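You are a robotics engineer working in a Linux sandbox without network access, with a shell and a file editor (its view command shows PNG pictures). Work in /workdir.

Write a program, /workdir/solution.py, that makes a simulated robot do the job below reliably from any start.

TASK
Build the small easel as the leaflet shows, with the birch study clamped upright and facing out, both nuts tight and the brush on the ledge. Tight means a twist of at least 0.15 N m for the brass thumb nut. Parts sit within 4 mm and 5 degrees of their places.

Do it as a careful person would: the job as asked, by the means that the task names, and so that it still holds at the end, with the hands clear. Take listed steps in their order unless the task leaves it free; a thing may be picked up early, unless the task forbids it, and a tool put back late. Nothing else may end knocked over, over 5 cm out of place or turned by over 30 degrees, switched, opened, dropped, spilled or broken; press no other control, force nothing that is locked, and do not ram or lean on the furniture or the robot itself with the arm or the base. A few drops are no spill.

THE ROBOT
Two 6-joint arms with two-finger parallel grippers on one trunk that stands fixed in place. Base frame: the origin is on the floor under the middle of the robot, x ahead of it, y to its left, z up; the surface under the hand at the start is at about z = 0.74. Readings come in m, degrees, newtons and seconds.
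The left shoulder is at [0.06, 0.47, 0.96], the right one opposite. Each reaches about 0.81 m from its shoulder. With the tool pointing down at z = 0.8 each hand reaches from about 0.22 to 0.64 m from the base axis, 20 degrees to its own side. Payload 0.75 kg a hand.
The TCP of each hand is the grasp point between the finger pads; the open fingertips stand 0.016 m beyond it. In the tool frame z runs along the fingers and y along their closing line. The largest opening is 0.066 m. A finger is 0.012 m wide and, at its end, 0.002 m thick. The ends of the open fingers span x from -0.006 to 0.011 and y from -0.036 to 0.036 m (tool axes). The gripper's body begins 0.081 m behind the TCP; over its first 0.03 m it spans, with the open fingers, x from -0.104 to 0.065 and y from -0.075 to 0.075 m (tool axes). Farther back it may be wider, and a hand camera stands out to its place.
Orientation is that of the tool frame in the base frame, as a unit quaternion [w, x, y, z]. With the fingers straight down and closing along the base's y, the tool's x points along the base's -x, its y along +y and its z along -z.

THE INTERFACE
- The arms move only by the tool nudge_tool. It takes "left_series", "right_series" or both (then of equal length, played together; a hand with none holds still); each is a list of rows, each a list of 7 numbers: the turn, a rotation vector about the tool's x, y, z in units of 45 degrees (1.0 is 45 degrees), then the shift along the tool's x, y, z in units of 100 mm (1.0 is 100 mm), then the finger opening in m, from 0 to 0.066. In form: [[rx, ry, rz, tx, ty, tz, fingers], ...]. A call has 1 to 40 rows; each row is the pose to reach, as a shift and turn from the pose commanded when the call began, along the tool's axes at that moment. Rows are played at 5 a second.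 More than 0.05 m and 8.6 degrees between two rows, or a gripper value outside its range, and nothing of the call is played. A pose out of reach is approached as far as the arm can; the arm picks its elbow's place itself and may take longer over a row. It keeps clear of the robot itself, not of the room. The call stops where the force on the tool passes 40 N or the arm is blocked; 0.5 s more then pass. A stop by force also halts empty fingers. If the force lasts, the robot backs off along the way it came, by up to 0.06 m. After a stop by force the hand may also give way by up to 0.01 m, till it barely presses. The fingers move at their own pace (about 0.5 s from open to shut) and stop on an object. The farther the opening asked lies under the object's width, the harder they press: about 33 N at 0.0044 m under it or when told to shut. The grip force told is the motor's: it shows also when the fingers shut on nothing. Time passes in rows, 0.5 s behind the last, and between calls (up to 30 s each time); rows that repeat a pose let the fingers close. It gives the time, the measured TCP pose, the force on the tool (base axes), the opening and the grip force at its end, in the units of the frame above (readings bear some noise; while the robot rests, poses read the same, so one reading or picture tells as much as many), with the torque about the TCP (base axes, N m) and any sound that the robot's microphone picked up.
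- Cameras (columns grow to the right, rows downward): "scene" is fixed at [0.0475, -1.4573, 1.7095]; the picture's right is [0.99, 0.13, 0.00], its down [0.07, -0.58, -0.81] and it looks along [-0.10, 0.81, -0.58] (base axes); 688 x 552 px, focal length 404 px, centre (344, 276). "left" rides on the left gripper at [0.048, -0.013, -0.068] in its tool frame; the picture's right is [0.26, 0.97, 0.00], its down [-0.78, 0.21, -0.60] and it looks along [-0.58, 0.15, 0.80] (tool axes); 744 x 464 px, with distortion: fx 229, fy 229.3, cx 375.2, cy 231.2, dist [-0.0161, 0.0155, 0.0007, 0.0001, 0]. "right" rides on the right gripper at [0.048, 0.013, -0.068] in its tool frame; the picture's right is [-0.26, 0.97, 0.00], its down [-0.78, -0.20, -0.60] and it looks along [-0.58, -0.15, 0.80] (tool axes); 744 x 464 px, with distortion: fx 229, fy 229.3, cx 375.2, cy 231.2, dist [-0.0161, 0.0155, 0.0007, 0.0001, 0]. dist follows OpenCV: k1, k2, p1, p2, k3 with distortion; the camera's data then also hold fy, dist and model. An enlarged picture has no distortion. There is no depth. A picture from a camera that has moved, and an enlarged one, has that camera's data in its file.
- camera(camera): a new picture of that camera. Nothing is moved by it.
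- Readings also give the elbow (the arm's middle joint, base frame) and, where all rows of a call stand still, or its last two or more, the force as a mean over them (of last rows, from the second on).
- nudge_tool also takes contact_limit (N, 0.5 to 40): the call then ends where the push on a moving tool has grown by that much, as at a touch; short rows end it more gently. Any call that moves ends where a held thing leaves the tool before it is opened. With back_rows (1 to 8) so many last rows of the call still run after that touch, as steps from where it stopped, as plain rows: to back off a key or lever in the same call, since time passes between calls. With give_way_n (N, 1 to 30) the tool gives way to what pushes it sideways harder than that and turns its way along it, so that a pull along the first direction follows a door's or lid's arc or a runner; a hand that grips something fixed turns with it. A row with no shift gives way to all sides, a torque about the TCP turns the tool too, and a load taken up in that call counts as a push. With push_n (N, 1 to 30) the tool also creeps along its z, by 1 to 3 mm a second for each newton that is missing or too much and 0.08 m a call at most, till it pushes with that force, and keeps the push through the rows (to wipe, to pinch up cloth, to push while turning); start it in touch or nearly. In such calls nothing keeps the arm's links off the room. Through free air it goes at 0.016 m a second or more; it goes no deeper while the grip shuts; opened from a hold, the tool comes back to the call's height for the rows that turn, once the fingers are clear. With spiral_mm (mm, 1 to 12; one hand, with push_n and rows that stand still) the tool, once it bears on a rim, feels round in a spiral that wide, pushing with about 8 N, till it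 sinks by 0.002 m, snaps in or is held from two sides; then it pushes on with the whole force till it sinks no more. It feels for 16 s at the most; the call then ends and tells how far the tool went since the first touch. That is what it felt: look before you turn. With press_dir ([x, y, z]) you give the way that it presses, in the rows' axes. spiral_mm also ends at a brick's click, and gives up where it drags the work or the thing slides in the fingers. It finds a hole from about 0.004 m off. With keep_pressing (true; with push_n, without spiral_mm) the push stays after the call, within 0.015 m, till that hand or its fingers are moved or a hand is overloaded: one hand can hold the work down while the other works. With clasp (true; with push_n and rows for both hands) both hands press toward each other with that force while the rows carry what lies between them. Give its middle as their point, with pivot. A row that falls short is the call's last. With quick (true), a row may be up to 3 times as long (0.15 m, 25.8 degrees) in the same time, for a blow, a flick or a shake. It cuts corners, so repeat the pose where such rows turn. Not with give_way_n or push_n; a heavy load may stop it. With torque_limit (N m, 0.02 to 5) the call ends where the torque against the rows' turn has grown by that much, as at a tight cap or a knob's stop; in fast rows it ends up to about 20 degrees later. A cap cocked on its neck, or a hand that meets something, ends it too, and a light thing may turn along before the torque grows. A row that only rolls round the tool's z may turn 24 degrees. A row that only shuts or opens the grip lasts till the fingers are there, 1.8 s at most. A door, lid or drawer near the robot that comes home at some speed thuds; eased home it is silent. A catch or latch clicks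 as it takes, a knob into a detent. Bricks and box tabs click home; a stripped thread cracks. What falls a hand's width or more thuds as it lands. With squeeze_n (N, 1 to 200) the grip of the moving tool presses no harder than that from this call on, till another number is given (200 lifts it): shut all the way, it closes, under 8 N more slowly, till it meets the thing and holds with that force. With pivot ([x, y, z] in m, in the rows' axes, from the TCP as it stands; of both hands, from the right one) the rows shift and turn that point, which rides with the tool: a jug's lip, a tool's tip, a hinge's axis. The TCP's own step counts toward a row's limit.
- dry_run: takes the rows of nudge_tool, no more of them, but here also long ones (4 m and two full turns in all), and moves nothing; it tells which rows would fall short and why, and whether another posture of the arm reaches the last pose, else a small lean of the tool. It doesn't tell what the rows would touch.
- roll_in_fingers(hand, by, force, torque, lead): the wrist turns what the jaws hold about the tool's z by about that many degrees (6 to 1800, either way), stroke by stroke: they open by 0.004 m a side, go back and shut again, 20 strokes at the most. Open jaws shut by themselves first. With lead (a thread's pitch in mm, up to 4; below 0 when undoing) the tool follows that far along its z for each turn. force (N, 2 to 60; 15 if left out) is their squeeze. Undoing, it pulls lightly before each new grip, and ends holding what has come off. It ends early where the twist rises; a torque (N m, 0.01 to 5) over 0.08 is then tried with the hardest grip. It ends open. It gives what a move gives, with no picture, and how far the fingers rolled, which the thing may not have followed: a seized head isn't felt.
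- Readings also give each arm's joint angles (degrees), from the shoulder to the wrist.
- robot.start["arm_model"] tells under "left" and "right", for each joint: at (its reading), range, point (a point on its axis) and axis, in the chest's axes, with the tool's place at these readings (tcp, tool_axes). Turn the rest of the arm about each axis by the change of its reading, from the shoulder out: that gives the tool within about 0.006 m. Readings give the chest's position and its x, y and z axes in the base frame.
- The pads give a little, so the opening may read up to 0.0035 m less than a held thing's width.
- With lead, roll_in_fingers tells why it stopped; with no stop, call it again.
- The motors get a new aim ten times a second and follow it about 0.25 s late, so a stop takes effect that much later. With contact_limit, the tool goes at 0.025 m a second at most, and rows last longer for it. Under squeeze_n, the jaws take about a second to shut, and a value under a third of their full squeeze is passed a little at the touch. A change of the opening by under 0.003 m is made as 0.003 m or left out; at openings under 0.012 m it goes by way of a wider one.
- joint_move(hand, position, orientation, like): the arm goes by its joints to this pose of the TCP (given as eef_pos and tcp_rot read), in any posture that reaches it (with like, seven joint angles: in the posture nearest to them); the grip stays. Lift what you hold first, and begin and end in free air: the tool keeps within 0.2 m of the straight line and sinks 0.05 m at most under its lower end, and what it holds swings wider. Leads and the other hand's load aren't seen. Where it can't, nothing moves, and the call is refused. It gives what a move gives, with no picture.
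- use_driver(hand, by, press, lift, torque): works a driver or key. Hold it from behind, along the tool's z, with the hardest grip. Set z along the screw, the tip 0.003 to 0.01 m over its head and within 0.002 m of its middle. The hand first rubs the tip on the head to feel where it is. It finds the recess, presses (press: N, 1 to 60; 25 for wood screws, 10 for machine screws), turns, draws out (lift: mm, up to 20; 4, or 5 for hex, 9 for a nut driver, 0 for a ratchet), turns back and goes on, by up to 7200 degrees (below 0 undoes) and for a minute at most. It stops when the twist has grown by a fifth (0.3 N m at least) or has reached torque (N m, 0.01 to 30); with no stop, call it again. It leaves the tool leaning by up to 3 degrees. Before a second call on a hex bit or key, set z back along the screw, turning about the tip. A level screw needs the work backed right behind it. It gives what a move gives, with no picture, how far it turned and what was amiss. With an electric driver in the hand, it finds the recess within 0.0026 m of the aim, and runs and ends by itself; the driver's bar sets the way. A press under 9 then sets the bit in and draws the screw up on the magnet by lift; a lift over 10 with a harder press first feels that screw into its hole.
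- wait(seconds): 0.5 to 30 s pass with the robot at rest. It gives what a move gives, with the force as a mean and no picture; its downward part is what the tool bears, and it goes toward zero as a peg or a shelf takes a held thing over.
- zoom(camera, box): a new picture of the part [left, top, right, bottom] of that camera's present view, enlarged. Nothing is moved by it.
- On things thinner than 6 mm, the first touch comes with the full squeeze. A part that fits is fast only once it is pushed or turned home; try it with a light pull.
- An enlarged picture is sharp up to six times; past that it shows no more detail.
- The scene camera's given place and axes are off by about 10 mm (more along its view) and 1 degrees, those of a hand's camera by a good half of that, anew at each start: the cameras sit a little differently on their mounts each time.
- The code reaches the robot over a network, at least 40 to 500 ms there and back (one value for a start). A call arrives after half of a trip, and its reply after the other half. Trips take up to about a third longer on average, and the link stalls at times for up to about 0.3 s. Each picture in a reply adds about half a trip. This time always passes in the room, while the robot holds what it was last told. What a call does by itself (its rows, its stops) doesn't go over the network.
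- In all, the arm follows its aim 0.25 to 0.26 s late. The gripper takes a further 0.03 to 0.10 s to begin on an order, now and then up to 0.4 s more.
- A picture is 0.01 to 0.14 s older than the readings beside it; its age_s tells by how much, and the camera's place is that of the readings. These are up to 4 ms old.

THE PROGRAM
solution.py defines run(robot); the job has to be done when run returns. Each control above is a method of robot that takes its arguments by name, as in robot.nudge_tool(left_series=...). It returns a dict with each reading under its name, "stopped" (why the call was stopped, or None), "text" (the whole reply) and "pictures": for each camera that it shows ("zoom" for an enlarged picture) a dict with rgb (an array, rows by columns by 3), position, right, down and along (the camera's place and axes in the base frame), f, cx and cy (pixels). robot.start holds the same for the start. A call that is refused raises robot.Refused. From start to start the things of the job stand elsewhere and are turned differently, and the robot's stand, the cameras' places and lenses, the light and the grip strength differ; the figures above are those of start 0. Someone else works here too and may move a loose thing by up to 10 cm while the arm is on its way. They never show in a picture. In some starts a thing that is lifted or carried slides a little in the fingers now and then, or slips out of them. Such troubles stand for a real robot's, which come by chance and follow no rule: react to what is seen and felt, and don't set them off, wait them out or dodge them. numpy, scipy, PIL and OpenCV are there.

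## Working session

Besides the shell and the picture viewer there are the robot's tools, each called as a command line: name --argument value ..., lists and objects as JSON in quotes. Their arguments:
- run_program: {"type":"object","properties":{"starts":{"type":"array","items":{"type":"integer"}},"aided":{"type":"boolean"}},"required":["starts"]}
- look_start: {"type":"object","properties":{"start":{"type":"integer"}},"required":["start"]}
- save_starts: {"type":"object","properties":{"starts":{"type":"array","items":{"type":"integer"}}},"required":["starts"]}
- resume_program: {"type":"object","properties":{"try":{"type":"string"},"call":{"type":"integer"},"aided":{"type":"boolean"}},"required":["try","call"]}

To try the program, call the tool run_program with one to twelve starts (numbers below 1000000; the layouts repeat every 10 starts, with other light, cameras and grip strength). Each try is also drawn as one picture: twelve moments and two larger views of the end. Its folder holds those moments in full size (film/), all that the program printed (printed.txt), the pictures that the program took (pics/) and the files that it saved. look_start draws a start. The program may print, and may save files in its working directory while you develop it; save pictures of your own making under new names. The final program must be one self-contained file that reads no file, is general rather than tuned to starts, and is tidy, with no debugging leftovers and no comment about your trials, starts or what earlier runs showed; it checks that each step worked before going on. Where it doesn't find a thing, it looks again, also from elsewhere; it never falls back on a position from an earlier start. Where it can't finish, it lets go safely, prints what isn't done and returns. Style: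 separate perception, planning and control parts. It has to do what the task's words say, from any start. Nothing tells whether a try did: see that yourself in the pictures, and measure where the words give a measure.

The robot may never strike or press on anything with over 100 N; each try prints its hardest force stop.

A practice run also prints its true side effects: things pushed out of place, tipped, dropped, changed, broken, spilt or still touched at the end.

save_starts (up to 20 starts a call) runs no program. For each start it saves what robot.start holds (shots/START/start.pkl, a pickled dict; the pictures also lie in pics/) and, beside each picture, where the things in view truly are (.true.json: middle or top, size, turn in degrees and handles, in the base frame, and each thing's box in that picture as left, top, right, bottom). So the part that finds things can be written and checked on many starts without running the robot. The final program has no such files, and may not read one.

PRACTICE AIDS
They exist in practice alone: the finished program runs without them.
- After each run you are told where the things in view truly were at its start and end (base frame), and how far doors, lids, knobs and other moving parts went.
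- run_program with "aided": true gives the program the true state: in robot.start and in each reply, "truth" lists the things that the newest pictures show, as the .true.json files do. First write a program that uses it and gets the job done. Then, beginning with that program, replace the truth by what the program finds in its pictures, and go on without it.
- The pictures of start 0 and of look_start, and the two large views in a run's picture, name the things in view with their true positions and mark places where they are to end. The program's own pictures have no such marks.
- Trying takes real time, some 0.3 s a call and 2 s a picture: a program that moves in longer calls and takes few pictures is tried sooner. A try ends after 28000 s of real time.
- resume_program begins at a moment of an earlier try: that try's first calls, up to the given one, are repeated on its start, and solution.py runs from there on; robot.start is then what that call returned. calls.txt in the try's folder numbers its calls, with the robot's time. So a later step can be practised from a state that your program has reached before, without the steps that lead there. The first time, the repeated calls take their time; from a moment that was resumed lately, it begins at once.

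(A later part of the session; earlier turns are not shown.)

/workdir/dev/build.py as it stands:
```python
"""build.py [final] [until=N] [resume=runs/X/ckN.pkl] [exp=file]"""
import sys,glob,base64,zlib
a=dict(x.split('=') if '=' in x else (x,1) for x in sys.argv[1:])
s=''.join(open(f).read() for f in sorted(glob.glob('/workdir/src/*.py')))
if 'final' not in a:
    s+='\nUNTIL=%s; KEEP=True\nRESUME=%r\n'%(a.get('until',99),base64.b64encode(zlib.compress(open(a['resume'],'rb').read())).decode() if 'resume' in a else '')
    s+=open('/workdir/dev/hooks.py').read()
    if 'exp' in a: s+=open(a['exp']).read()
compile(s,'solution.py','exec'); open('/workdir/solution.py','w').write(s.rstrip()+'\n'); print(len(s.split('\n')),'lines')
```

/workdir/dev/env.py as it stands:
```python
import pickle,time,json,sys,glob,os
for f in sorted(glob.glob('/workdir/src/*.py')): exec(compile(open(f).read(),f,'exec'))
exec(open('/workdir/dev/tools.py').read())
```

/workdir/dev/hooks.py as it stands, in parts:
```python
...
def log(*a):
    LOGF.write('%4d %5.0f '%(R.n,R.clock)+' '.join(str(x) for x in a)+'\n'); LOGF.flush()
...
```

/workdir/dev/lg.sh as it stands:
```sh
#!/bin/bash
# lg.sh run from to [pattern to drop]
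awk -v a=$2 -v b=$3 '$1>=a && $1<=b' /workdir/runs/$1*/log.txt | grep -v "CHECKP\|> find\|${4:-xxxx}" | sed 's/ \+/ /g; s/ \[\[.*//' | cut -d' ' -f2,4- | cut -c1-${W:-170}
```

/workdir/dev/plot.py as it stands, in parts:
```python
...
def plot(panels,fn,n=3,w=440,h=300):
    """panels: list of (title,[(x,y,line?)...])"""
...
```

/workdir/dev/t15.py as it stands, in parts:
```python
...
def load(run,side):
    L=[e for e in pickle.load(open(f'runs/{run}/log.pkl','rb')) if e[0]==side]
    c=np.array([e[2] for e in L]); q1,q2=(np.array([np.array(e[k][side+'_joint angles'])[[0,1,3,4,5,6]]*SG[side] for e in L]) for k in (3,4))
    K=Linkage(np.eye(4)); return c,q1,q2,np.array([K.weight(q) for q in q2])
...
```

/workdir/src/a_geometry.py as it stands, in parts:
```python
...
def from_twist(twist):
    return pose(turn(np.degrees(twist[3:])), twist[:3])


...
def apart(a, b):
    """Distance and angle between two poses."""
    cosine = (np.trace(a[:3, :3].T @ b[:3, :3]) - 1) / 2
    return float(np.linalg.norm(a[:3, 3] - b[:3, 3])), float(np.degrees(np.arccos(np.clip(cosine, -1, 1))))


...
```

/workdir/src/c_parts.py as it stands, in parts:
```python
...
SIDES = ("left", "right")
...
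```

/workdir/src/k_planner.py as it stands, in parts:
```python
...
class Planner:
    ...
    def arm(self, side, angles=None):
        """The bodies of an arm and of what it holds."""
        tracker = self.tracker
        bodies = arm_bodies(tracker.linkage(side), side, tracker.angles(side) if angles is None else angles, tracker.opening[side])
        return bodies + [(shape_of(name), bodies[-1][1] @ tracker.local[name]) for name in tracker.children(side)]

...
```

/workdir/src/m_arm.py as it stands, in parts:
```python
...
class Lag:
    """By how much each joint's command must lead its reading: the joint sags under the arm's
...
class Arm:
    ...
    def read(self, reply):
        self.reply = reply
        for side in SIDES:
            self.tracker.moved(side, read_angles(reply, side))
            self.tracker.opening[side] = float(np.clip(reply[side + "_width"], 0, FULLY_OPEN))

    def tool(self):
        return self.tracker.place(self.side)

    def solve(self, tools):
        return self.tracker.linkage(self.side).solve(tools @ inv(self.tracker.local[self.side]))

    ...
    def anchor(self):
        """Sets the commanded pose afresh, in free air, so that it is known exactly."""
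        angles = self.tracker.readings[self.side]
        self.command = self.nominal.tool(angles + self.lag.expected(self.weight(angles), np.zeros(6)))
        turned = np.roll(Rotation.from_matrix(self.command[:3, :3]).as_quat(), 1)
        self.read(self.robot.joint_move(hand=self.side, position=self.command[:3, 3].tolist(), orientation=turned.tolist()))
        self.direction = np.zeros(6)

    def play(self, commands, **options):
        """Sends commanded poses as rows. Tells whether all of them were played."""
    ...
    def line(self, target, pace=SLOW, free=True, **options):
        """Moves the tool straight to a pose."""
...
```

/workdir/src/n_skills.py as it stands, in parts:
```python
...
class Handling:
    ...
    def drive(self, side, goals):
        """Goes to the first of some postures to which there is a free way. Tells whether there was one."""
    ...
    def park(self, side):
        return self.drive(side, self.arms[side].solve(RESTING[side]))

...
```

```bash
cd /workdir; cat > dev/t23.py <<'E'
exec(open('dev/env.py').read())
M=pickle.load(open(glob.glob('runs/'+sys.argv[1]+'*/moves.pkl')[0],'rb'))
np.set_printoptions(precision=2,suppress=True,linewidth=220)
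side=sys.argv[2]; a,b=int(sys.argv[3]),int(sys.argv[4]); J=[int(c) for c in sys.argv[5]]
for m in M:
    if m['side']==side and a<=m['n']<=b:
        print('%4d %s'%(m['n'],'f' if m['free'] else 'C'),' | '.join('q%6.1f way%6.2f dc%6.2f dq%6.2f lag%5.2f err%5.2f'%(m['q'][j],(m['want']-m['q0'])[j],(m['c']-m['c0'])[j],(m['q']-m['q0'])[j],(m['c']-m['q'])[j],(m['q']-m['want'])[j]) for j in J))
E
python dev/t23.py 016_start1 left 150 290 012
```

```text
 150 f q -73.4 way  0.88 dc -0.00 dq  0.04 lag 1.04 err-0.84 | q  40.7 way  0.21 dc  1.56 dq  0.08 lag-0.10 err-0.13 | q  82.8 way  0.09 dc  0.04 dq  0.04 lag 0.00 err-0.06
 151 f q -73.4 way  0.84 dc -0.00 dq  0.02 lag 1.03 err-0.83 | q  41.1 way  0.13 dc  0.06 dq  0.35 lag-0.40 err 0.23 | q  82.9 way  0.06 dc  0.02 dq  0.04 lag-0.02 err-0.01
 154 C q -79.5 way -4.42 dc -7.42 dq -5.30 lag-0.34 err-0.88 | q  38.9 way -3.11 dc -4.01 dq -2.45 lag-2.23 err 0.66 | q  92.2 way  9.58 dc  9.53 dq  9.35 lag 0.20 err-0.23
 157 f q -77.7 way  1.93 dc  2.43 dq  1.80 lag 0.33 err-0.13 | q  48.8 way  9.85 dc 11.75 dq 10.02 lag-0.45 err 0.17 | q  77.5 way-15.09 dc-15.90 dq-14.72 lag-1.04 err 0.37
 160 f q -77.6 way  0.22 dc  0.18 dq  0.12 lag 0.38 err-0.10 | q  48.8 way -0.29 dc -1.64 dq -0.01 lag-2.07 err 0.28 | q  77.5 way  0.08 dc  0.95 dq -0.01 lag-0.09 err-0.08
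 161 f q -75.6 way  2.01 dc  1.95 dq  2.02 lag 0.31 err 0.01 | q  49.7 way  0.68 dc  2.32 dq  0.88 lag-0.63 err 0.19 | q  71.6 way -5.92 dc -6.76 dq -5.97 lag-0.88 err-0.05
 163 f q -74.4 way  1.22 dc  1.23 dq  1.17 lag 0.37 err-0.05 | q  50.5 way  0.82 dc  0.88 dq  0.78 lag-0.54 err-0.04 | q  67.2 way -4.49 dc -4.53 dq -4.40 lag-1.02 err 0.09
 169 f q -37.4 way 36.85 dc 36.92 dq 36.87 lag 0.31 err 0.03 | q  36.9 way-13.97 dc-13.76 dq-13.78 lag-0.75 err 0.19 | q  64.6 way -2.28 dc -1.56 dq -2.39 lag-0.05 err-0.11
 173 f q -38.7 way -0.29 dc -1.73 dq -1.25 lag-0.16 err-0.97 | q  37.1 way  0.13 dc  0.22 dq  0.14 lag-0.71 err 0.01 | q  68.4 way  3.04 dc  3.15 dq  3.58 lag-0.62 err 0.54
 174 f q -37.6 way  0.97 dc  1.46 dq  1.08 lag 0.22 err 0.11 | q  37.3 way -0.00 dc -0.00 dq  0.21 lag-0.92 err 0.21 | q  67.4 way -0.52 dc -1.12 dq -0.98 lag-0.76 err-0.46
 175 f q -38.7 way -0.10 dc -1.49 dq -1.11 lag-0.16 err-1.01 | q  37.4 way -0.21 dc -1.45 dq  0.08 lag-2.46 err 0.29 | q  67.3 way  0.47 dc  0.91 dq -0.12 lag 0.26 err-0.58
 176 f q -37.7 way  1.01 dc  1.45 dq  0.97 lag 0.32 err-0.05 | q  37.1 way -0.29 dc -0.25 dq -0.36 lag-2.35 err-0.07 | q  68.1 way  0.59 dc  0.25 dq  0.86 lag-0.35 err 0.27
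 179 C q -38.8 way -0.13 dc -1.61 dq -1.05 lag-0.23 err-0.92 | q  37.1 way  0.34 dc  1.97 dq  0.07 lag-0.44 err-0.27 | q  70.1 way  1.72 dc  1.90 dq  1.98 lag-0.43 err 0.26
 182 C q -38.1 way  0.57 dc  1.09 dq  0.66 lag 0.20 err 0.10 | q  38.4 way  1.12 dc  0.85 dq  1.27 lag-0.86 err 0.14 | q  73.2 way  3.36 dc  3.61 dq  3.15 lag 0.04 err-0.21
 185 C q -39.2 way -0.42 dc -1.78 dq -1.08 lag-0.50 err-0.66 | q  40.1 way  1.82 dc  1.96 dq  1.70 lag-0.59 err-0.12 | q  77.2 way  3.67 dc  3.46 dq  3.92 lag-0.42 err 0.25
 188 C q -39.6 way -0.22 dc -0.87 dq -0.37 lag-1.00 err-0.16 | q  42.2 way  2.33 dc  2.21 dq  2.12 lag-0.50 err-0.21 | q  80.0 way  2.73 dc  2.98 dq  2.82 lag-0.25 err 0.09
 191 C q -39.9 way -0.20 dc -0.35 dq -0.35 lag-1.00 err-0.16 | q  45.1 way  3.09 dc  2.88 dq  2.86 lag-0.48 err-0.23 | q  82.1 way  1.94 dc  2.03 dq  2.10 lag-0.32 err 0.16
 194 C q -40.3 way -0.27 dc -0.43 dq -0.41 lag-1.02 err-0.14 | q  48.4 way  3.51 dc  3.28 dq  3.30 lag-0.49 err-0.22 | q  83.3 way  1.07 dc  1.24 dq  1.21 lag-0.28 err 0.13
 197 C q -40.7 way -0.21 dc -0.35 dq -0.37 lag-1.00 err-0.16 | q  51.9 way  3.98 dc  3.76 dq  3.58 lag-0.31 err-0.40 | q  83.6 way  0.17 dc -0.26 dq  0.32 lag-0.86 err 0.15
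 202 C q -36.2 way  4.74 dc  5.25 dq  4.68 lag 0.35 err-0.06 | q  45.9 way -5.94 dc -6.46 dq -6.03 lag-1.99 err-0.09 | q  92.0 way  8.47 dc  8.82 dq  8.38 lag-0.04 err-0.09
 206 f q -45.6 way -8.75 dc -9.89 dq -9.69 lag-0.22 err-0.94 | q  21.6 way-24.28 dc-23.93 dq-24.28 lag-1.57 err-0.00 | q 111.7 way 19.70 dc 19.74 dq 19.53 lag 0.05 err-0.17
 209 f q -44.7 way  0.94 dc  1.44 dq  0.90 lag 0.33 err-0.03 | q  21.7 way  0.04 dc  1.17 dq  0.12 lag-0.51 err 0.08 | q 111.9 way  0.09 dc  0.05 dq  0.16 lag-0.07 err 0.07
 210 f q -43.8 way  0.88 dc  0.86 dq  0.92 lag 0.27 err 0.04 | q  26.1 way  4.57 dc  4.57 dq  4.37 lag-0.32 err-0.19 | q 111.3 way -0.73 dc -1.17 dq -0.54 lag-0.70 err 0.19
 212 f q -43.4 way  0.54 dc  0.56 dq  0.39 lag 0.44 err-0.15 | q  29.4 way  3.38 dc  3.29 dq  3.31 lag-0.34 err-0.08 | q 110.5 way -0.97 dc -0.89 dq -0.82 lag-0.77 err 0.15
 214 f q -44.3 way -0.07 dc -1.61 dq -0.89 lag-0.28 err-0.82 | q  22.6 way -6.79 dc -8.04 dq -6.78 lag-1.64 err 0.01 | q 109.7 way -0.92 dc -0.98 dq -0.77 lag-0.93 err 0.15
 218 f q -70.1 way-25.89 dc-25.29 dq-25.83 lag 0.29 err 0.06 | q  58.0 way 35.03 dc 35.85 dq 35.49 lag-1.13 err 0.46 | q  36.0 way-72.65 dc-72.94 dq-73.51 lag-0.20 err-0.86
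 222 f q -71.5 way -0.52 dc -1.92 dq -1.45 lag-0.21 err-0.93 | q  56.6 way -1.22 dc -2.70 dq -1.37 lag-2.47 err-0.14 | q  42.1 way  6.28 dc  6.41 dq  6.00 lag 0.08 err-0.28
 223 f q -70.6 way  0.93 dc  1.45 dq  0.97 lag 0.27 err 0.04 | q  56.5 way  0.15 dc  1.57 dq -0.09 lag-0.82 err-0.23 | q  42.8 way  0.27 dc  0.19 dq  0.67 lag-0.40 err 0.40
 226 C q -71.7 way -0.25 dc -1.68 dq -1.10 lag-0.31 err-0.85 | q  56.8 way  0.60 dc  0.53 dq  0.27 lag-0.57 err-0.33 | q  43.7 way  1.39 dc  1.61 dq  0.91 lag 0.31 err-0.48
 229 C q -71.2 way  0.80 dc  1.40 dq  0.48 lag 0.61 err-0.32 | q  56.7 way  0.08 dc -0.24 dq -0.05 lag-0.76 err-0.14 | q  44.5 way  1.51 dc  1.02 dq  0.81 lag 0.52 err-0.70
 232 C q -71.1 way  0.12 dc -0.20 dq  0.12 lag 0.29 err-0.00 | q  56.5 way -0.24 dc -1.96 dq -0.20 lag-2.52 err 0.04 | q  44.1 way -0.20 dc -1.78 dq -0.41 lag-0.84 err-0.21
 236 f q -72.3 way -0.15 dc -1.54 dq -1.28 lag-0.03 err-1.13 | q  56.5 way  0.18 dc  1.59 dq  0.18 lag-0.89 err 0.00 | q  45.3 way  1.64 dc  2.11 dq  1.40 lag 0.06 err-0.24
 237 f q -71.2 way  1.13 dc  1.45 dq  1.12 lag 0.31 err-0.01 | q  56.6 way  0.00 dc  0.00 dq  0.06 lag-0.95 err 0.06 | q  45.8 way  0.24 dc  0.09 dq  0.51 lag-0.35 err 0.27
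 238 f q -71.2 way  0.02 dc  0.01 dq -0.00 lag 0.32 err-0.02 | q  56.6 way -0.06 dc -1.59 dq -0.01 lag-2.53 err 0.05 | q  44.7 way -0.27 dc -0.97 dq -1.09 lag-0.24 err-0.82
 239 f q -71.1 way  0.02 dc  0.00 dq  0.07 lag 0.25 err 0.05 | q  56.5 way -0.05 dc -0.03 dq -0.01 lag-2.54 err 0.04 | q  45.1 way  0.82 dc  0.88 dq  0.40 lag 0.25 err-0.42
 242 C q -72.4 way -0.29 dc -1.71 dq -1.31 lag-0.15 err-1.01 | q  56.8 way  0.88 dc  2.53 dq  0.27 lag-0.29 err-0.61 | q  46.1 way  1.15 dc  0.86 dq  0.95 lag 0.16 err-0.21
 245 C q -71.9 way  0.88 dc  1.31 dq  0.51 lag 0.65 err-0.36 | q  57.9 way  1.85 dc  1.24 dq  1.04 lag-0.09 err-0.81 | q  44.2 way -1.77 dc -2.91 dq -1.86 lag-0.89 err-0.09
 248 C q -71.4 way  0.59 dc  0.23 dq  0.53 lag 0.35 err-0.06 | q  57.3 way -0.35 dc -2.79 dq -0.53 lag-2.35 err-0.18 | q  43.0 way -1.16 dc -1.25 dq -1.20 lag-0.95 err-0.04
 252 f q -72.5 way -0.06 dc -1.53 dq -1.14 lag-0.09 err-1.08 | q  57.8 way  0.39 dc  1.74 dq  0.52 lag-1.04 err 0.14 | q  43.3 way  1.31 dc  2.01 dq  0.44 lag 0.83 err-0.87
 253 f q -71.4 way  1.08 dc  1.45 dq  1.05 lag 0.31 err-0.03 | q  57.6 way -0.14 dc -1.64 dq -0.13 lag-2.55 err 0.01 | q  43.7 way  0.87 dc  0.00 dq  0.47 lag 0.36 err-0.40
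 254 f q -71.4 way  0.03 dc  0.01 dq  0.01 lag 0.31 err-0.02 | q  57.6 way -0.01 dc -0.00 dq -0.00 lag-2.55 err 0.01 | q  44.1 way  0.41 dc  0.12 dq  0.39 lag 0.08 err-0.01
 257 C q -72.5 way -0.19 dc -1.66 dq -1.08 lag-0.26 err-0.89 | q  57.7 way  0.58 dc  2.16 dq  0.12 lag-0.51 err-0.45 | q  45.2 way  1.31 dc  1.30 dq  1.12 lag 0.27 err-0.19
 260 C q -72.0 way  0.79 dc  1.35 dq  0.49 lag 0.60 err-0.31 | q  57.8 way  0.59 dc  0.14 dq  0.00 lag-0.38 err-0.59 | q  45.5 way  0.45 dc  0.26 dq  0.29 lag 0.23 err-0.16
 263 C q -71.6 way  0.39 dc  0.08 dq  0.38 lag 0.31 err-0.01 | q  57.6 way -0.06 dc -2.23 dq -0.18 lag-2.42 err-0.12 | q  44.0 way -1.15 dc -2.29 dq -1.57 lag-0.49 err-0.41
 267 f q -71.3 way  0.23 dc  0.27 dq  0.25 lag 0.28 err 0.02 | q  57.1 way -0.23 dc -0.55 dq -0.23 lag-2.54 err-0.00 | q  42.5 way -1.15 dc -1.53 dq -1.51 lag-0.56 err-0.36
 271 f q -72.7 way -0.51 dc -1.90 dq -1.44 lag-0.22 err-0.94 | q  58.7 way  1.89 dc  3.06 dq  2.01 lag-1.09 err 0.12 | q  44.0 way  1.50 dc  2.20 dq  1.47 lag 0.13 err-0.02
 272 f q -71.7 way  0.94 dc  1.45 dq  0.99 lag 0.25 err 0.04 | q  58.4 way -0.13 dc -1.59 dq -0.32 lag-2.36 err-0.19 | q  44.5 way  0.04 dc  0.03 dq  0.54 lag-0.37 err 0.50
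 275 C q -72.8 way -0.26 dc -1.67 dq -1.10 lag-0.33 err-0.84 | q  58.8 way  0.97 dc  2.30 dq  0.36 lag-0.42 err-0.61 | q  44.6 way  0.43 dc  0.76 dq  0.10 lag 0.28 err-0.33
 278 C q -71.9 way  0.92 dc  1.53 dq  0.96 lag 0.23 err 0.04 | q  59.2 way  0.54 dc -0.07 dq  0.43 lag-0.92 err-0.11 | q  44.3 way -0.04 dc -1.07 dq -0.36 lag-0.43 err-0.32
 281 C q -71.7 way  0.22 dc  0.26 dq  0.20 lag 0.30 err-0.02 | q  58.5 way -0.82 dc -2.36 dq -0.76 lag-2.52 err 0.06 | q  43.0 way -1.39 dc -1.72 dq -1.28 lag-0.87 err 0.11
 285 f q -72.8 way -0.17 dc -1.56 dq -1.23 lag-0.11 err-1.06 | q  58.3 way -0.15 dc -0.27 dq  0.06 lag-2.66 err 0.21 | q  44.8 way  2.79 dc  3.20 dq  2.21 lag 0.52 err-0.57
 286 f q -71.8 way  1.06 dc  1.45 dq  1.06 lag 0.29 err-0.01 | q  58.1 way -0.21 dc -0.11 dq -0.26 lag-2.50 err-0.05 | q  45.8 way  0.59 dc  0.23 dq  0.97 lag-0.21 err 0.38
 289 C q -72.9 way -0.19 dc -1.64 dq -1.12 lag-0.23 err-0.94 | q  58.3 way  0.51 dc  1.97 dq  0.21 lag-0.74 err-0.30 | q  46.2 way  1.18 dc  1.44 dq  0.39 lag 0.84 err-0.79
```

```bash
cd /workdir; cat dev/plot.py; cat > dev/t24.py <<'E'
exec(open('dev/env.py').read()); exec(open('dev/plot.py').read())
np.set_printoptions(precision=2,suppress=True,linewidth=220)
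for run in ('016_start1','016_start3'):
  M=pickle.load(open(glob.glob('runs/'+run+'*/moves.pkl')[0],'rb'))
  for side in SIDES:
    ms=[m for m in M if m['side']==side and m['free']]
    print(run,side,len(ms))
    for j in range(6):
        g=np.array([m['g'][j] for m in ms]); lag=np.array([(m['c']-m['q'])[j] for m in ms]); dq=np.array([(m['q']-m['q0'])[j] for m in ms]); d=np.array([m['d'][j] for m in ms])
        for nm,k in (('big',np.abs(dq)>3),('small',(np.abs(dq)>.15)&(np.abs(dq)<=3))):
            k=k&np.isfinite(lag)
            A=np.c_[np.ones(len(g)),-g,d,d*np.abs(g)][k]; x=np.linalg.solve(A.T@A+np.diag([1,.01,.01,.1]),A.T@lag[k]); r=lag[k]-A@x
            print('   j',j,nm,k.sum(),'g %.1f..%.1f'%(g.min(),g.max()),x,'sd %.2f mad %.2f'%(r.std(),1.48*np.median(np.abs(r))),end='   ')
        print()
E
python dev/t24.py
```

```text
import cv2, numpy as np
COL=[(200,0,0),(0,0,220),(0,150,0),(0,140,255),(160,0,160),(0,0,0),(150,150,0)]
def plot(panels,fn,n=3,w=440,h=300):
    """panels: list of (title,[(x,y,line?)...])"""
    ims=[]
    for title,series in panels:
        im=np.full((h,w,3),255,np.uint8); X=np.concatenate([s[0] for s in series]); Y=np.concatenate([s[1] for s in series])
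        x0,x1,y0,y1=X.min(),X.max()+1e-9,Y.min(),Y.max()+1e-9
        P=lambda x,y:(int(50+(x-x0)/(x1-x0)*(w-60)),int(h-25-(y-y0)/(y1-y0)*(h-45)))
        for v in np.linspace(0,1,5):
            x=x0+v*(x1-x0); y=y0+v*(y1-y0)
            cv2.line(im,P(x,y0),P(x,y1),(225,)*3); cv2.line(im,P(x0,y),P(x1,y),(225,)*3)
            cv2.putText(im,f'{x:.3g}',(P(x,y0)[0]-20,h-8),0,.4,(0,0,0)); cv2.putText(im,f'{y:.3g}',(2,P(x0,y)[1]+4),0,.4,(0,0,0))
        for k,s in enumerate(series):
            pts=[P(x,y) for x,y in zip(s[0],s[1])]
            for a in pts: cv2.circle(im,a,2,COL[k%7],-1)
            if len(s)>2: cv2.polylines(im,[np.array(pts)],False,COL[k%7],1,cv2.LINE_AA)
        cv2.putText(im,title,(60,14),0,.5,(0,0,0)); ims.append(im)
    while len(ims)%n: ims.append(ims[0]*0+255)
    cv2.imwrite(fn,np.vstack([np.hstack(ims[k:k+n]) for k in range(0,len(ims),n)]))
016_start1 left 81
   j 0 big 10 g 0.0..0.0 [0.01 0.   0.28 0.  ] sd 0.03 mad 0.05      j 0 small 41 g 0.0..0.0 [0.1  0.   0.31 0.  ] sd 0.24 mad 0.15   
   j 1 big 14 g 6.1..10.1 [0.04 0.16 0.54 0.02] sd 0.12 mad 0.09      j 1 small 46 g 6.1..10.1 [0.39 0.2  0.74 0.  ] sd 0.20 mad 0.16   
   j 2 big 16 g 2.5..4.5 [-0.1   0.1   1.05 -0.21] sd 0.22 mad 0.25      j 2 small 48 g 2.5..4.5 [-0.3   0.03  0.22  0.05] sd 0.30 mad 0.28   
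   j 3 big 13 g -0.8..0.8 [0.03 0.8  0.13 0.09] sd 0.18 mad 0.22      j 3 small 46 g -0.8..0.8 [ 0.04  0.83  0.16 -0.03] sd 0.26 mad 0.21   
   j 4 big 19 g -0.6..0.1 [-0.02  0.55  0.07  0.43] sd 0.14 mad 0.12      j 4 small 48 g -0.6..0.1 [-0.14  0.39  0.01  0.23] sd 0.20 mad 0.22   
   j 5 big 14 g -0.1..0.0 [-0.09  1.53  0.3  -0.08] sd 0.18 mad 0.27      j 5 small 54 g -0.1..0.0 [-0.14  2.48  0.16 -0.18] sd 0.24 mad 0.23   
016_start1 right 30
   j 0 big 19 g 0.0..0.0 [0.02 0.   0.37 0.  ] sd 0.05 mad 0.05      j 0 small 9 g 0.0..0.0 [0.04 0.   0.36 0.  ] sd 0.06 mad 0.09   
   j 1 big 24 g 2.6..9.1 [-0.04  0.15  0.25  0.07] sd 0.10 mad 0.07      j 1 small 6 g 2.6..9.1 [0.04 0.15 0.66 0.  ] sd 0.07 mad 0.10   
   j 2 big 25 g 2.3..4.3 [-0.01  0.15  0.41  0.02] sd 0.14 mad 0.15      j 2 small 4 g 2.3..4.3 [ 0.01  0.48 -0.58  0.05] sd 0.04 mad 0.05   
   j 3 big 23 g -0.5..0.6 [ 0.01  0.77  0.15 -0.04] sd 0.13 mad 0.12      j 3 small 7 g -0.5..0.6 [0.09 0.69 0.05 0.18] sd 0.07 mad 0.09   
   j 4 big 24 g -0.6..0.3 [-0.03  0.34  0.1   0.01] sd 0.15 mad 0.15      j 4 small 6 g -0.6..0.3 [-0.03  0.29  0.01 -0.17] sd 0.11 mad 0.19   
   j 5 big 24 g -0.1..0.1 [ 0.01  0.78  0.44 -0.14] sd 0.20 mad 0.21      j 5 small 5 g -0.1..0.1 [-0.09  0.62  0.28  0.06] sd 0.06 mad 0.05   
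016_start3 left 35
   j 0 big 11 g 0.0..0.0 [-0.02  0.    0.28  0.  ] sd 0.07 mad 0.07      j 0 small 10 g 0.0..0.0 [-0.02  0.    0.27  0.  ] sd 0.07 mad 0.06   
   j 1 big 15 g 5.5..9.7 [-0.06  0.15  0.3   0.06] sd 0.18 mad 0.21      j 1 small 15 g 5.5..9.7 [-0.03  0.14  0.2   0.05] sd 0.11 mad 0.09   
   j 2 big 15 g 2.8..4.4 [-0.01  0.14  0.11  0.08] sd 0.25 mad 0.23      j 2 small 18 g 2.8..4.4 [ 0.1   0.17  0.93 -0.14] sd 0.20 mad 0.18   
   j 3 big 13 g -0.7..0.9 [-0.02  0.6   0.14  0.12] sd 0.19 mad 0.24      j 3 small 15 g -0.7..0.9 [-0.05  1.1   0.03 -0.03] sd 0.09 mad 0.07   
   j 4 big 17 g -0.5..0.5 [-0.06  0.31  0.06 -0.09] sd 0.15 mad 0.13      j 4 small 15 g -0.5..0.5 [-0.13  1.02  0.12 -0.21] sd 0.22 mad 0.28   
   j 5 big 14 g -0.0..0.0 [ 0.01 -1.52  0.39  0.18] sd 0.21 mad 0.17      j 5 small 18 g -0.0..0.0 [-0.01  0.02  0.19  0.01] sd 0.17 mad 0.20   
016_start3 right 21
   j 0 big 10 g 0.0..0.0 [0.03 0.   0.29 0.  ] sd 0.05 mad 0.07      j 0 small 9 g 0.0..0.0 [0.   0.   0.28 0.  ] sd 0.06 mad 0.07   
   j 1 big 15 g 4.3..9.6 [-0.05  0.15  0.21  0.06] sd 0.08 mad 0.06      j 1 small 4 g 4.3..9.6 [-0.    0.16  0.06  0.08] sd 0.00 mad 0.00   
   j 2 big 14 g 2.7..4.0 [0.04 0.15 0.   0.1 ] sd 0.14 mad 0.15      j 2 small 6 g 2.7..4.0 [-0.02  0.14  0.81 -0.11] sd 0.10 mad 0.12   
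   j 3 big 13 g -0.6..0.4 [-0.02  0.7   0.    0.16] sd 0.20 mad 0.22      j 3 small 7 g -0.6..0.4 [-0.05  0.82 -0.04  0.51] sd 0.13 mad 0.10   
   j 4 big 14 g -0.4..0.3 [-0.02  0.78  0.12 -0.17] sd 0.13 mad 0.16      j 4 small 6 g -0.4..0.3 [-0.03 -0.27  0.27 -0.04] sd 0.12 mad 0.15   
   j 5 big 12 g -0.0..0.1 [ 0.12 -0.47  0.35  0.22] sd 0.26 mad 0.29      j 5 small 6 g -0.0..0.1 [ 0.05  0.8   0.24 -0.1 ] sd 0.15 mad 0.24   
```

```bash
cd /workdir; cat > dev/t25.py <<'E'
exec(open('dev/env.py').read()); exec(open('dev/plot.py').read())
np.set_printoptions(precision=2,suppress=True,linewidth=220)
P=[]
ms=[]
for run in ('016_start1','016_start3'):
  M=pickle.load(open(glob.glob('runs/'+run+'*/moves.pkl')[0],'rb'))
  ms+=[m for m in M if m['free'] and np.isfinite(m['c']).all() and np.isfinite(m['c0']).all()]
L=Lag(); SAG=np.array([0,.15,.13,.75,.42,0])
for j in range(6):
    S=[[[],[]] for _ in range(3)]
    for m in ms:
        dq=(m['q']-m['q0'])[j]
        if abs(dq)<.1: continue
        e=((m['c']-m['q'])[j]+SAG[j]*m['g'][j])*m['d'][j]
        k=0 if len(m['path'])<=3 else 1 if len(m['path'])<=7 else 2
        S[k][0].append(np.log10(abs(dq))); S[k][1].append(e)
    P.append(('joint %d: lag along dir vs log way'%j,[(np.array(a),np.array(b)) for a,b in S if a]))
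plot(P,'pics/p.png')
for m in ms:
    if m['side']=='left' and 220<m['n']<260: print(m['n'],len(m['path']),'%.1f'%m['dt'],'dc',m['c']-m['c0'],'dq',m['q']-m['q0'],'res',m['c']-m['q']+SAG*m['g'])
E
python dev/t25.py
```

```text
222 4 1.9 dc [-1.92 -2.7   6.41  2.36 -2.72 -4.7 ] dq [-1.45 -1.37  6.    2.08 -2.74 -4.54] res [-0.21 -0.96  0.62  0.37 -0.21 -0.59]
223 3 1.3 dc [ 1.45  1.57  0.19  0.12  0.28 -0.11] dq [ 0.97 -0.09  0.67  0.42 -0.03 -0.78] res [0.27 0.69 0.14 0.07 0.1  0.09]
236 3 1.6 dc [-1.54  1.59  2.11  0.25 -0.81 -1.53] dq [-1.28  0.18  1.4   0.48 -0.53 -1.02] res [-0.03  0.61  0.6   0.12 -0.22 -0.39]
237 4 1.4 dc [ 1.45  0.    0.09 -0.33 -0.01 -0.04] dq [ 1.12  0.06  0.51 -0.27 -0.19 -0.08] res [ 0.31  0.55  0.18  0.05 -0.04 -0.35]
238 2 1.0 dc [ 0.01 -1.59 -0.97  0.33  0.21 -0.01] dq [-0.   -0.01 -1.09  0.25  0.48  0.08] res [ 0.32 -1.02  0.3   0.14 -0.31 -0.44]
239 2 1.1 dc [ 0.   -0.03  0.88 -0.23 -0.29 -0.03] dq [ 0.07 -0.01  0.4  -0.01 -0.28 -0.21] res [ 0.25 -1.04  0.78 -0.09 -0.32 -0.26]
252 3 1.7 dc [-1.53  1.74  2.01  0.81 -0.63 -1.61] dq [-1.14  0.52  0.44  0.43 -0.26 -0.61] res [-0.09  0.47  1.36  0.61 -0.46 -1.07]
253 4 1.4 dc [ 1.45 -1.64  0.    0.14 -0.05 -0.21] dq [ 1.05 -0.13  0.47  0.51 -0.31 -0.76] res [ 0.31 -1.04  0.89  0.24 -0.19 -0.51]
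254 2 1.0 dc [ 0.01 -0.    0.12 -0.32  0.23  0.33] dq [ 0.01 -0.    0.39  0.1   0.18 -0.32] res [ 0.31 -1.04  0.61 -0.18 -0.14  0.14]
```

```bash
cd /workdir; cat > dev/e9.py <<'E'

def experiment(job):
    T=job.tracker; rng=np.random.default_rng(1); out=[]
    for s in SIDES: job.arms[s].anchor()
    job.park('right'); arm=job.arms['left']
    _paced=paced
    for q in ([-60,42,44,67,68,-96],[-40,15,95,20,60,-30]):
        job.drive('left',[np.array(q,float)]); home=arm.tool()
        for variant in ('plain','hold','slow'):
            def p2(path,pace,variant=variant):
                w=_paced(path,pace)
                if variant=='hold': return np.vstack([w]+[w[-1:]]*4)
                if variant=='slow':
                    w=np.vstack([path[:1],w]); t=np.linspace(0,len(w)-1,2*len(w)+1)[1:]
                    return np.array([np.interp(t,np.arange(len(w)),c) for c in w.T]).T
                return w
            globals()['paced']=p2; rng=np.random.default_rng(1); log('VARIANT',variant,q)
            for k in range(16):
                target=home@from_twist(np.r_[rng.normal(size=3)*.005,np.radians(rng.normal(size=3)*.7)])
                arm.line(target); out.append((variant,q[0],(arm.tool()-target)[:3,3]*1e3,apart(arm.tool(),target)[1]))
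                if k%4==3:
                    q0=T.readings['left'].copy(); arm.play([arm.command]*3); log('     held on',np.round(T.readings['left']-q0,2).tolist())
    for v in ('plain','hold','slow'):
        for q in (-60,-40):
            e=np.array([o[2] for o in out if o[0]==v and o[1]==q]); print(v,q,'rms',np.sqrt((e**2).mean(0)).round(2).tolist(),'max %.1f'%np.abs(e).max(),'deg %.2f'%np.mean([o[3] for o in out if o[0]==v and o[1]==q]))
E
python dev/build.py exp=dev/e9.py
```

```text
2352 lines
```

run_program --starts '[1]'

```text
start 1: the program ran to its end; ended at 227 s after 125 calls; force stops 0; side effects: none; picture: runs/017_start1/film.png
truly, at the start (base frame, m): easel upright middle [0.425, 0.101, 0.759], turned -92.0 degrees; easel upright middle [0.435, 0.159, 0.759], turned -88.0 degrees; easel mast middle [0.415, 0.207, 0.759], turned -89.0 degrees; easel ledge middle [0.444, -0.265, 0.761], turned -177.0 degrees; birch study middle [0.575, -0.325, 0.813], turned -90.0 degrees; easel clamp block middle [0.432, -0.358, 0.763], turned 95.0 degrees; easel head rail middle [0.376, 0.279, 0.758], turned -6.0 degrees; sable brush middle [0.295, -0.07, 0.765], turned -110.0 degrees; brass thumb nut middle [0.625, 0.13, 0.752], turned -89.0 degrees; easel base middle [0.457, -0.07, 0.774], turned -90.0 degrees; easel work board middle [0.44, -0.07, 0.759], turned -90.0 degrees; folded painting t-shirt middle [0.42, 0.465, 0.771], turned -89.0 degrees; folded painting t-shirt middle [0.43, 0.469, 0.75], turned -91.0 degrees
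truly, at the end (base frame, m): easel upright middle [0.425, 0.101, 0.759], turned -92.0 degrees; easel upright middle [0.435, 0.159, 0.759], turned -88.0 degrees; easel mast middle [0.415, 0.207, 0.759], turned -89.0 degrees; easel ledge middle [0.444, -0.265, 0.761], turned -177.0 degrees; birch study middle [0.575, -0.325, 0.813], turned -90.0 degrees; easel clamp block middle [0.432, -0.358, 0.763], turned 95.0 degrees; easel head rail middle [0.376, 0.279, 0.758], turned -6.0 degrees; sable brush middle [0.295, -0.07, 0.765], turned -110.0 degrees; brass thumb nut middle [0.625, 0.13, 0.752], turned -89.0 degrees; folded painting t-shirt middle [0.42, 0.465, 0.771], turned -89.0 degrees; folded painting t-shirt middle [0.43, 0.469, 0.75], turned -91.0 degrees; easel base middle [0.457, -0.07, 0.774], turned -90.0 degrees; easel work board middle [0.44, -0.07, 0.759], turned -90.0 degrees; blue ringed brush middle [0.62, -0.512, 0.761], turned -90.0 degrees
plain -60 rms [0.51, 0.73, 1.72] max 4.5 deg 0.35
plain -40 rms [0.78, 0.71, 0.82] max 1.7 deg 0.31
hold -60 rms [0.53, 0.66, 1.71] max 4.0 deg 0.37
hold -40 rms [0.72, 0.83, 0.98] max 2.3 deg 0.32
slow -60 rms [0.53, 0.62, 1.57] max 4.5 deg 0.38
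slow -40 rms [0.61, 0.57, 1.02] max 3.0 deg 0.25
calls 125 clock 227.4 real 140 cpu 2
```

```bash
cd /workdir; grep "held on\|VARIANT" runs/017_start1/log.txt | cut -c1-100; sed -i 's/^M=pickle.*/&\nSAG=np.array([0,.15,.13,.75,.42,0])/' dev/t23.py; python - <<'E'
exec(open('dev/env.py').read())
np.set_printoptions(precision=2,suppress=True,linewidth=220)
M=pickle.load(open('runs/017_start1/moves.pkl','rb')); SAG=np.array([0,.15,.13,.75,.42,0])
for m in M[18:34]: print(m['n'],len(m['path']),'dc',m['c']-m['c0'],'dq',m['q']-m['q0'],'res',m['c']-m['q']+SAG*m['g'])
E
```

```text
   4     9 VARIANT plain [-60, 42, 44, 67, 68, -96]
   9    15      held on [0.03, 0.01, -0.01, -0.0, -0.03, 0.01]
  14    22      held on [0.01, -0.05, 0.11, 0.06, -0.03, 0.04]
  19    28      held on [-0.01, -0.02, 0.01, -0.02, -0.0, -0.02]
  24    35      held on [0.02, 0.01, -0.03, -0.01, -0.0, -0.02]
  24    35 VARIANT hold [-60, 42, 44, 67, 68, -96]
  29    44      held on [0.01, 0.01, -0.01, 0.0, -0.01, 0.0]
  34    55      held on [0.02, -0.03, 0.03, -0.01, -0.03, 0.01]
  39    64      held on [-0.02, -0.01, 0.01, 0.02, 0.01, -0.07]
  44    74      held on [0.02, -0.01, 0.0, -0.01, -0.02, -0.02]
  44    74 VARIANT slow [-60, 42, 44, 67, 68, -96]
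  49    84      held on [0.01, 0.0, -0.01, 0.0, -0.02, 0.0]
  54    96      held on [0.01, -0.03, 0.02, -0.02, 0.01, -0.02]
  59   107      held on [-0.0, -0.04, 0.03, -0.03, -0.02, -0.02]
  64   118      held on [0.02, 0.02, -0.05, 0.0, -0.03, 0.04]
  65   126 VARIANT plain [-40, 15, 95, 20, 60, -30]
  70   131      held on [-0.01, 0.01, -0.04, 0.0, -0.0, -0.05]
  75   138      held on [0.01, -0.02, 0.01, -0.02, 0.04, 0.01]
  80   144      held on [0.02, -0.02, -0.05, -0.02, 0.03, -0.03]
  85   150      held on [-0.02, 0.05, -0.17, 0.02, -0.03, -0.0]
  85   150 VARIANT hold [-40, 15, 95, 20, 60, -30]
  90   158      held on [0.01, 0.01, -0.03, 0.01, -0.01, 0.0]
  95   168      held on [0.01, -0.02, -0.05, -0.0, 0.0, -0.04]
 100   178      held on [0.0, -0.03, 0.03, -0.0, -0.01, 0.0]
 105   187      held on [-0.0, -0.01, -0.02, 0.0, 0.0, 0.0]
 105   187 VARIANT slow [-40, 15, 95, 20, 60, -30]
 110   196      held on [-0.02, 0.03, -0.04, 0.03, 0.01, 0.03]
 115   207      held on [0.01, 0.0, -0.03, -0.01, 0.07, -0.03]
 120   217      held on [0.04, -0.07, 0.01, -0.02, -0.04, 0.01]
 125   227      held on [-0.01, 0.0, -0.02, 0.02, -0.03, -0.01]
25 7 dc [ 0.34 -1.89  0.88  0.3   0.41  2.9 ] dq [ 0.48 -0.68  1.14  0.32 -0.19  2.03] res [ 0.26 -0.76 -0.01 -0.14  0.14  0.23]
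26 7 dc [ 0.15 -0.64  1.41  0.8  -1.61 -1.37] dq [ 0.19 -0.1   0.17  0.45 -1.02 -0.52] res [ 0.22 -1.31  1.23  0.21 -0.45 -0.63]
27 7 dc [-1.05  0.2  -2.21 -0.51  0.8   0.05] dq [-0.59 -0.21 -1.07 -0.25  0.54 -0.29] res [-0.24 -0.9   0.09 -0.05 -0.19 -0.28]
28 7 dc [ 0.87  2.81 -2.49 -1.53  0.83  3.61] dq [ 0.4   0.93 -1.4  -1.24  0.38  2.68] res [ 0.23  0.99 -1.   -0.33  0.27  0.64]
30 9 dc [-0.62  3.29 -7.44 -0.72  2.14  3.54] dq [-0.11  3.72 -8.42 -1.07  2.5   4.11] res [-0.3   0.58 -0.02  0.03 -0.06  0.07]
31 10 dc [-0.81 -5.21 11.53  3.04 -4.3  -7.97] dq [-0.8  -3.69 10.96  3.19 -4.13 -7.54] res [-0.3  -0.97  0.56 -0.13 -0.26 -0.36]
32 9 dc [ 0.94  4.45 -7.82 -0.75  2.99  3.47] dq [ 0.32  2.72 -6.75 -0.79  2.63  3.04] res [ 0.32  0.78 -0.51 -0.1   0.11  0.07]
33 7 dc [ 0.07 -3.18  3.54 -0.42 -0.83 -1.55] dq [ 0.15 -1.34  2.34 -0.49 -0.62 -0.82] res [ 0.24 -1.07  0.68 -0.02 -0.1  -0.66]
35 8 dc [ 0.31 -1.96  4.41  0.49 -0.62 -2.11] dq [ 0.21 -2.18  4.75  0.48 -0.7  -2.51] res [ 0.33 -0.84  0.32 -0.   -0.01 -0.28]
36 8 dc [-0.81  4.99 -6.22  0.86  0.93  2.11] dq [-0.25  3.54 -5.74  0.66  1.04  1.68] res [-0.24  0.65 -0.16  0.21 -0.11  0.15]
37 8 dc [-0.36 -4.59  4.67 -0.94  0.57 -1.25] dq [-0.32 -3.15  4.35 -0.45  0.39 -1.18] res [-0.28 -0.82  0.17 -0.29  0.07  0.08]
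38 7 dc [-0.06 -2.11  3.64 -0.16 -1.88 -1.  ] dq [-0.08 -1.83  2.88 -0.48 -1.18 -0.31] res [-0.26 -1.12  0.94  0.04 -0.64 -0.61]
40 7 dc [ 1.54  2.15 -1.29  1.34 -1.37 -1.03] dq [ 1.03  0.52 -0.41  1.03 -1.71 -1.09] res [ 0.28  0.52  0.04  0.34 -0.3  -0.48]
41 8 dc [-0.88  2.89 -4.42  0.45  1.82  1.89] dq [-0.27  2.36 -3.33  0.78  1.07  0.9 ] res [-0.33  1.07 -1.05 -0.    0.45  0.5 ]
42 7 dc [-0.5  -4.05  5.18 -1.09 -0.09 -0.85] dq [-0.59 -2.01  3.44 -1.02  0.48 -0.21] res [-0.24 -1.    0.7  -0.07 -0.13 -0.14]
43 7 dc [ 0.81  2.9  -2.98 -0.94  0.22 -0.49] dq [ 0.28  1.1  -1.72 -0.92  0.06 -0.13] res [ 0.29  0.82 -0.56 -0.1   0.04 -0.5 ]
```

```bash
cd /workdir; W=190 dev/lg.sh 016_start1 112 168; W=190 dev/lg.sh 016_start3 160 180
```

```text
112 see 112 right base 0.90/304 upright 2 0.85/124
113 see 113 left base 0.79/461 upright 2 0.81/101
113 * upright 2 offs [-0.1 -0.1 0.5] turn [-0.4 0.2 0. ] doubt 0.56 pinch [ 0.1 -0.2 125.1] z [ 0.7 29.1 -49.3]
113 > let_go right
115 grip right 28.2 -> 28.2 0.1
116 move right 50mm contact err [-0. 1. 1.7] 0.3deg F [ 0. 0.2 -2.5] w 28.2
117 see 117 left base 0.83/386 upright 2 0.81/115
118 see 118 right base 0.91/345 upright 2 0.79/259
118 = upright 1 [-0.3 0.1 -0.6] [ 0.1 1.3 -0.1]
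118 = upright 2 [-0.5 -0.2 0.6] [0.1 1.4 0.2]
118 STEP 3
118 PLAN ledge [right,pinch[-13.8 0. 7.5] z[ 0. 0.1 -1. ] y[1. 0. 0.],hand over 2.5] [34. 10. 86. 33. 69. 59.]
118 > reach_for right ledge pinch[-13.8 0. 7.5] z[ 0. 0.1 -1. ] y[1. 0. 0.]
119 move right 160mm err [-0.3 -0.2 0.8] 0.5deg F [ 4.5 2.2 -1.6] w 28.2
120 grip right 66.0 -> 66.0 0.0
121 see 121 right base 0.80/248 ledge 0.88/612
122 move right 31mm err [1.4 1.1 0.2] 0.4deg F [-3. -1.5 0.7] w 66.0
123 see 123 right base 0.75/186 ledge 0.91/591
124 move right 20mm err [0.8 0.4 0.9] 0.4deg F [-2.5 -0.6 2.1] w 66.0
125 grip right 0.0 -> 57.7 22.1
126 move right 50mm err [-0.8 -0.6 -0.8] 0.2deg F [-0.7 0.5 -4.3] w 57.7
127 see 127 right base 0.83/264 ledge 0.84/568
127 PLAN ledge [right,pinch[-14. 0.9 7.5] z[ 0. 0.1 -1. ] y[1. 0. 0.],hand over 2.4] [ 54. 20. 63. -22. 78. 78.]
127 > hand_over right ledge hand over 2.4
129 move right 311mm err [ 0.1 0.4 -1. ] 0.4deg F [-2. -2.8 -2.2] w 57.7
130 see 130 right base 0.91/19 ledge 0.88/565
130 > reach_for left ledge pinch[-13.8 35. 7.5] z[ 0. -0.9 -0.4] y[1. 0. 0.]
132 move left 181mm err [ 0.4 0.6 -1. ] 0.4deg F [-0.2 0.2 0.2] w 30.1
133 grip left 66.0 -> 65.4 0.0
134 see 134 left ledge 0.71/158
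135 move left 9mm err [5.7 5.7 0.9] 1.3deg F [-1.5 9. 2.4] w 64.8
136 move left 8mm err [6.1 4.6 0.3] 1.0deg F [-1.1 8.8 1.3] w 64.5
137 move left 8mm err [6.1 4.2 0.1] 0.9deg F [-0.5 10. 1.8] w 64.5
138 move left 7mm err [5.9 3.1 0.5] 0.7deg F [ 1.5 4.5 -3.3] w 64.5
139 move left 31mm err [-10.6 -7.6 3.5] 1.5deg F [-3.3 3.9 2.4] w 66.0
140 move left 14mm err [-9.9 -5.3 4.5] 1.5deg F [ 0. -5.9 1. ] w 66.0
141 move left 12mm err [-9.2 -5.2 2.9] 1.2deg F [-2.8 4.1 1.8] w 66.0
142 move left 11mm err [-8.6 -5.5 1. ] 1.1deg F [-2.4 3.3 2.7] w 66.0
143 see 143 left ledge 0.71/144
144 move left 15mm err [-11. -8. -1.2] 1.5deg F [-0.5 -1.5 2.6] w 65.7
145 move left 14mm err [-11.3 -7. -2.2] 1.5deg F [-0.7 -5.6 -1.5] w 65.4
146 move left 13mm err [-7.3 -3.8 1.1] 0.6deg F [ 0.3 -2.1 -1.1] w 66.0
147 move left 8mm err [-7. -3.3 -0.5] 0.9deg F [-2.4 0.9 2.1] w 66.0
148 move left 26mm err [-10.6 -6.9 1.5] 1.2deg F [-4.3 4.7 3.1] w 66.0
149 move left 13mm err [-8.1 -4.1 2.8] 0.8deg F [-1. -3.3 -0.5] w 66.0
150 move left 9mm err [-8.3 -5.3 1.7] 1.0deg F [-2.1 -1. 3.8] w 66.0
151 move left 10mm err [-7.5 -3.9 -1.5] 0.6deg F [-3. 2.5 3. ] w 66.0
152 grip left 0.0 -> 20.8 22.7
152 > let_go left 0.0660
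153 grip left 66.0 -> 66.0 0.0
154 move left 50mm contact err [-8. -5.5 -5.7] 1.1deg F [ 2.3 -4.4 -2.6] w 66.0
154 TROUBLE the fingers did not close on the ledge
154 PLAN ledge [right,pinch[-13.9 0.8 9.3] z[ 0. 0.2 -1. ] y[ 1. -0. 0.],hand over 2.0] [ 59. 7. 74. -32. 81. 82.]
154 > hand_over right ledge hand over 2.0
155 move right 89mm err [ 0.3 -0.6 -2.1] 0.4deg F [3.4 4.3 0.9] w 57.3
156 see 156 right ledge 0.81/709
156 > reach_for left ledge pinch[-13.8 35. 7.5] z[ 0. -0.9 -0.4] y[1. 0. 0.]
157 move left 54mm err [-0.6 -1.3 -5.6] 1.0deg F [-1. 4.5 1.7] w 66.0
158 grip left 66.0 -> 66.0 0.1
159 see 159 left ledge 0.84/153
160 move left 5mm err [ 0. -0.5 -3.3] 0.4deg F [ 0.9 -6.1 -2.7] w 66.0
161 move left 32mm err [ 0.1 -0. -1.5] 0.4deg F [-1.4 6.3 0.6] w 66.0
162 see 162 left ledge 0.63/131
163 move left 21mm err [-0.4 0.2 -0.1] 0.3deg F [-1.8 6.2 1.3] w 66.0
164 grip left 0.0 -> 57.3 21.8
164 > let_go right 0.0703
165 grip right 70.3 -> 66.0 0.1
166 move right 50mm contact err [-0.5 0.7 2.4] 0.4deg F [ 0.3 -1.3 -3.5] w 66.0
167 see 167 left ledge 0.62/179
167 PLAN ledge [left,pinch[-14.1 35.5 7.4] z[-0. -0.9 -0.4] y[ 1. -0. 0.],seat 0.9] [-40. 51. 84. -98. 50. 120.]
160 move left 34mm contact err [1. 0.4 2.7] 0.3deg F [-0.7 0.4 2.7] w 57.4
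161 see 161 left base 0.76/134 upright 1 0.91/103 upright 2 0.76/14 ledge 0.64/137
162 see 162 right base 0.97/357 BAD-upright 1 0.52/97 upright 2 0.81/221 ledge 0.77/734
162 * ledge offs [0.3 0.3 0.6 0. 0.3 0.6] turn [-0. 0.2 -0.1] doubt 0.76 pinch [-14. 34.5 8.8] z [ -0.2 -53.5 -20.6]
162 > let_go left
164 grip left 70.4 -> 66.0 0.0
165 move left 50mm contact err [ 0.7 -0.1 1.7] 0.5deg F [ 3.8 -1.8 -4.2] w 66.0
166 see 166 left base 0.70/192 ledge 0.72/124
167 see 167 right base 0.97/378 ledge 0.78/902
167 = ledge [ 0.4 -0.2 1. ] [-0.1 -0.1 -0.4]
167 = upright 1 [-0.1 -0.4 1. ] [-0.1 1.5 -0.2]
167 = upright 2 [-0.9 -0.1 0.8] [-0.2 1.6 1.2]
167 STEP 4
167 PLAN mast [left,pinch[ 0. 0. 125.] z[ 1. 0. -0.3] y[0. 1. 0.],seat 0.2] [ -61. 53. 59. 73. 56. -100.]
167 > reach_for left mast pinch[ 0. 0. 125.] z[ 1. 0. -0.3] y[0. 1. 0.]
168 grip left 31.0 -> 31.2 0.1
169 move left 183mm err [-2. 0.6 -1.7] 0.6deg F [-3.6 2.4 0.7] w 31.2
170 grip left 31.0 -> 31.2 0.0
171 see 171 left BAD-mast 0.16/306
171 > locate mast
171 > watch left [0.5 0.3 0.8] [mast]
172 move left 59mm err [ 0.2 -0.4 2.3] 0.5deg F [ 3.1 -1.9 -1.3] w 31.2
173 see 173 left BAD-mast 0.19/312
173 > watch right [0.5 0.3 0.8] [mast]
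174 move right 369mm err [-1.9 0.6 0.4] 0.4deg F [-3.8 -4.3 2.1] w 66.0
175 see 175 right BAD-mast 0.00/433
175 TROUBLE the mast is not where it was
176 grip left 66.0 -> 66.0 0.0
177 move left 267mm err [ 0.3 0.2 -1.6] 0.3deg F [ 4.5 -4. 1. ] w 66.0
178 see 178 left base 0.94/110 board 0.99/139 rail 0.92/92 study 0.94/32
179 move right 360mm err [ 0.7 0.6 -0.2] 0.1deg F [2.8 2.4 0.8] w 66.0
```

```bash
cd /workdir; cat dev/v.py; python dev/v.py 016_start1 134 143 159 162 && cp pics/m.png pics/m1.png; python dev/v.py 016_start3 171 173 175 178
```

```text
"""v.py run n1 n2 ... -> pics/m.png"""
import sys,glob,cv2,numpy as np
d=glob.glob('/workdir/runs/'+sys.argv[1]+'*')[0]; fs=[]
for a in sys.argv[2:]:
    if '-' in a: lo,hi=map(int,a.split('-')); fs+=[f for f in sorted(glob.glob(d+'/v*.jpg')) if lo<=int(f[-8:-4])<=hi]
    else: fs.append(d+'/v%04d.jpg'%int(a))
ims=[cv2.resize(cv2.imread(f),(744,464)) for f in fs]; n=1 if len(ims)==1 else 2 if len(ims)<=6 else 3 if len(ims)<=12 else 4
while len(ims)%n: ims.append(ims[0]*0)
W=np.vstack([np.hstack(ims[k:k+n]) for k in range(0,len(ims),n)]); s=min(1,1750/W.shape[1])
cv2.imwrite('/workdir/pics/m.png',cv2.resize(W,None,fx=s,fy=s,interpolation=cv2.INTER_AREA)); print(len(fs))
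4
4
```

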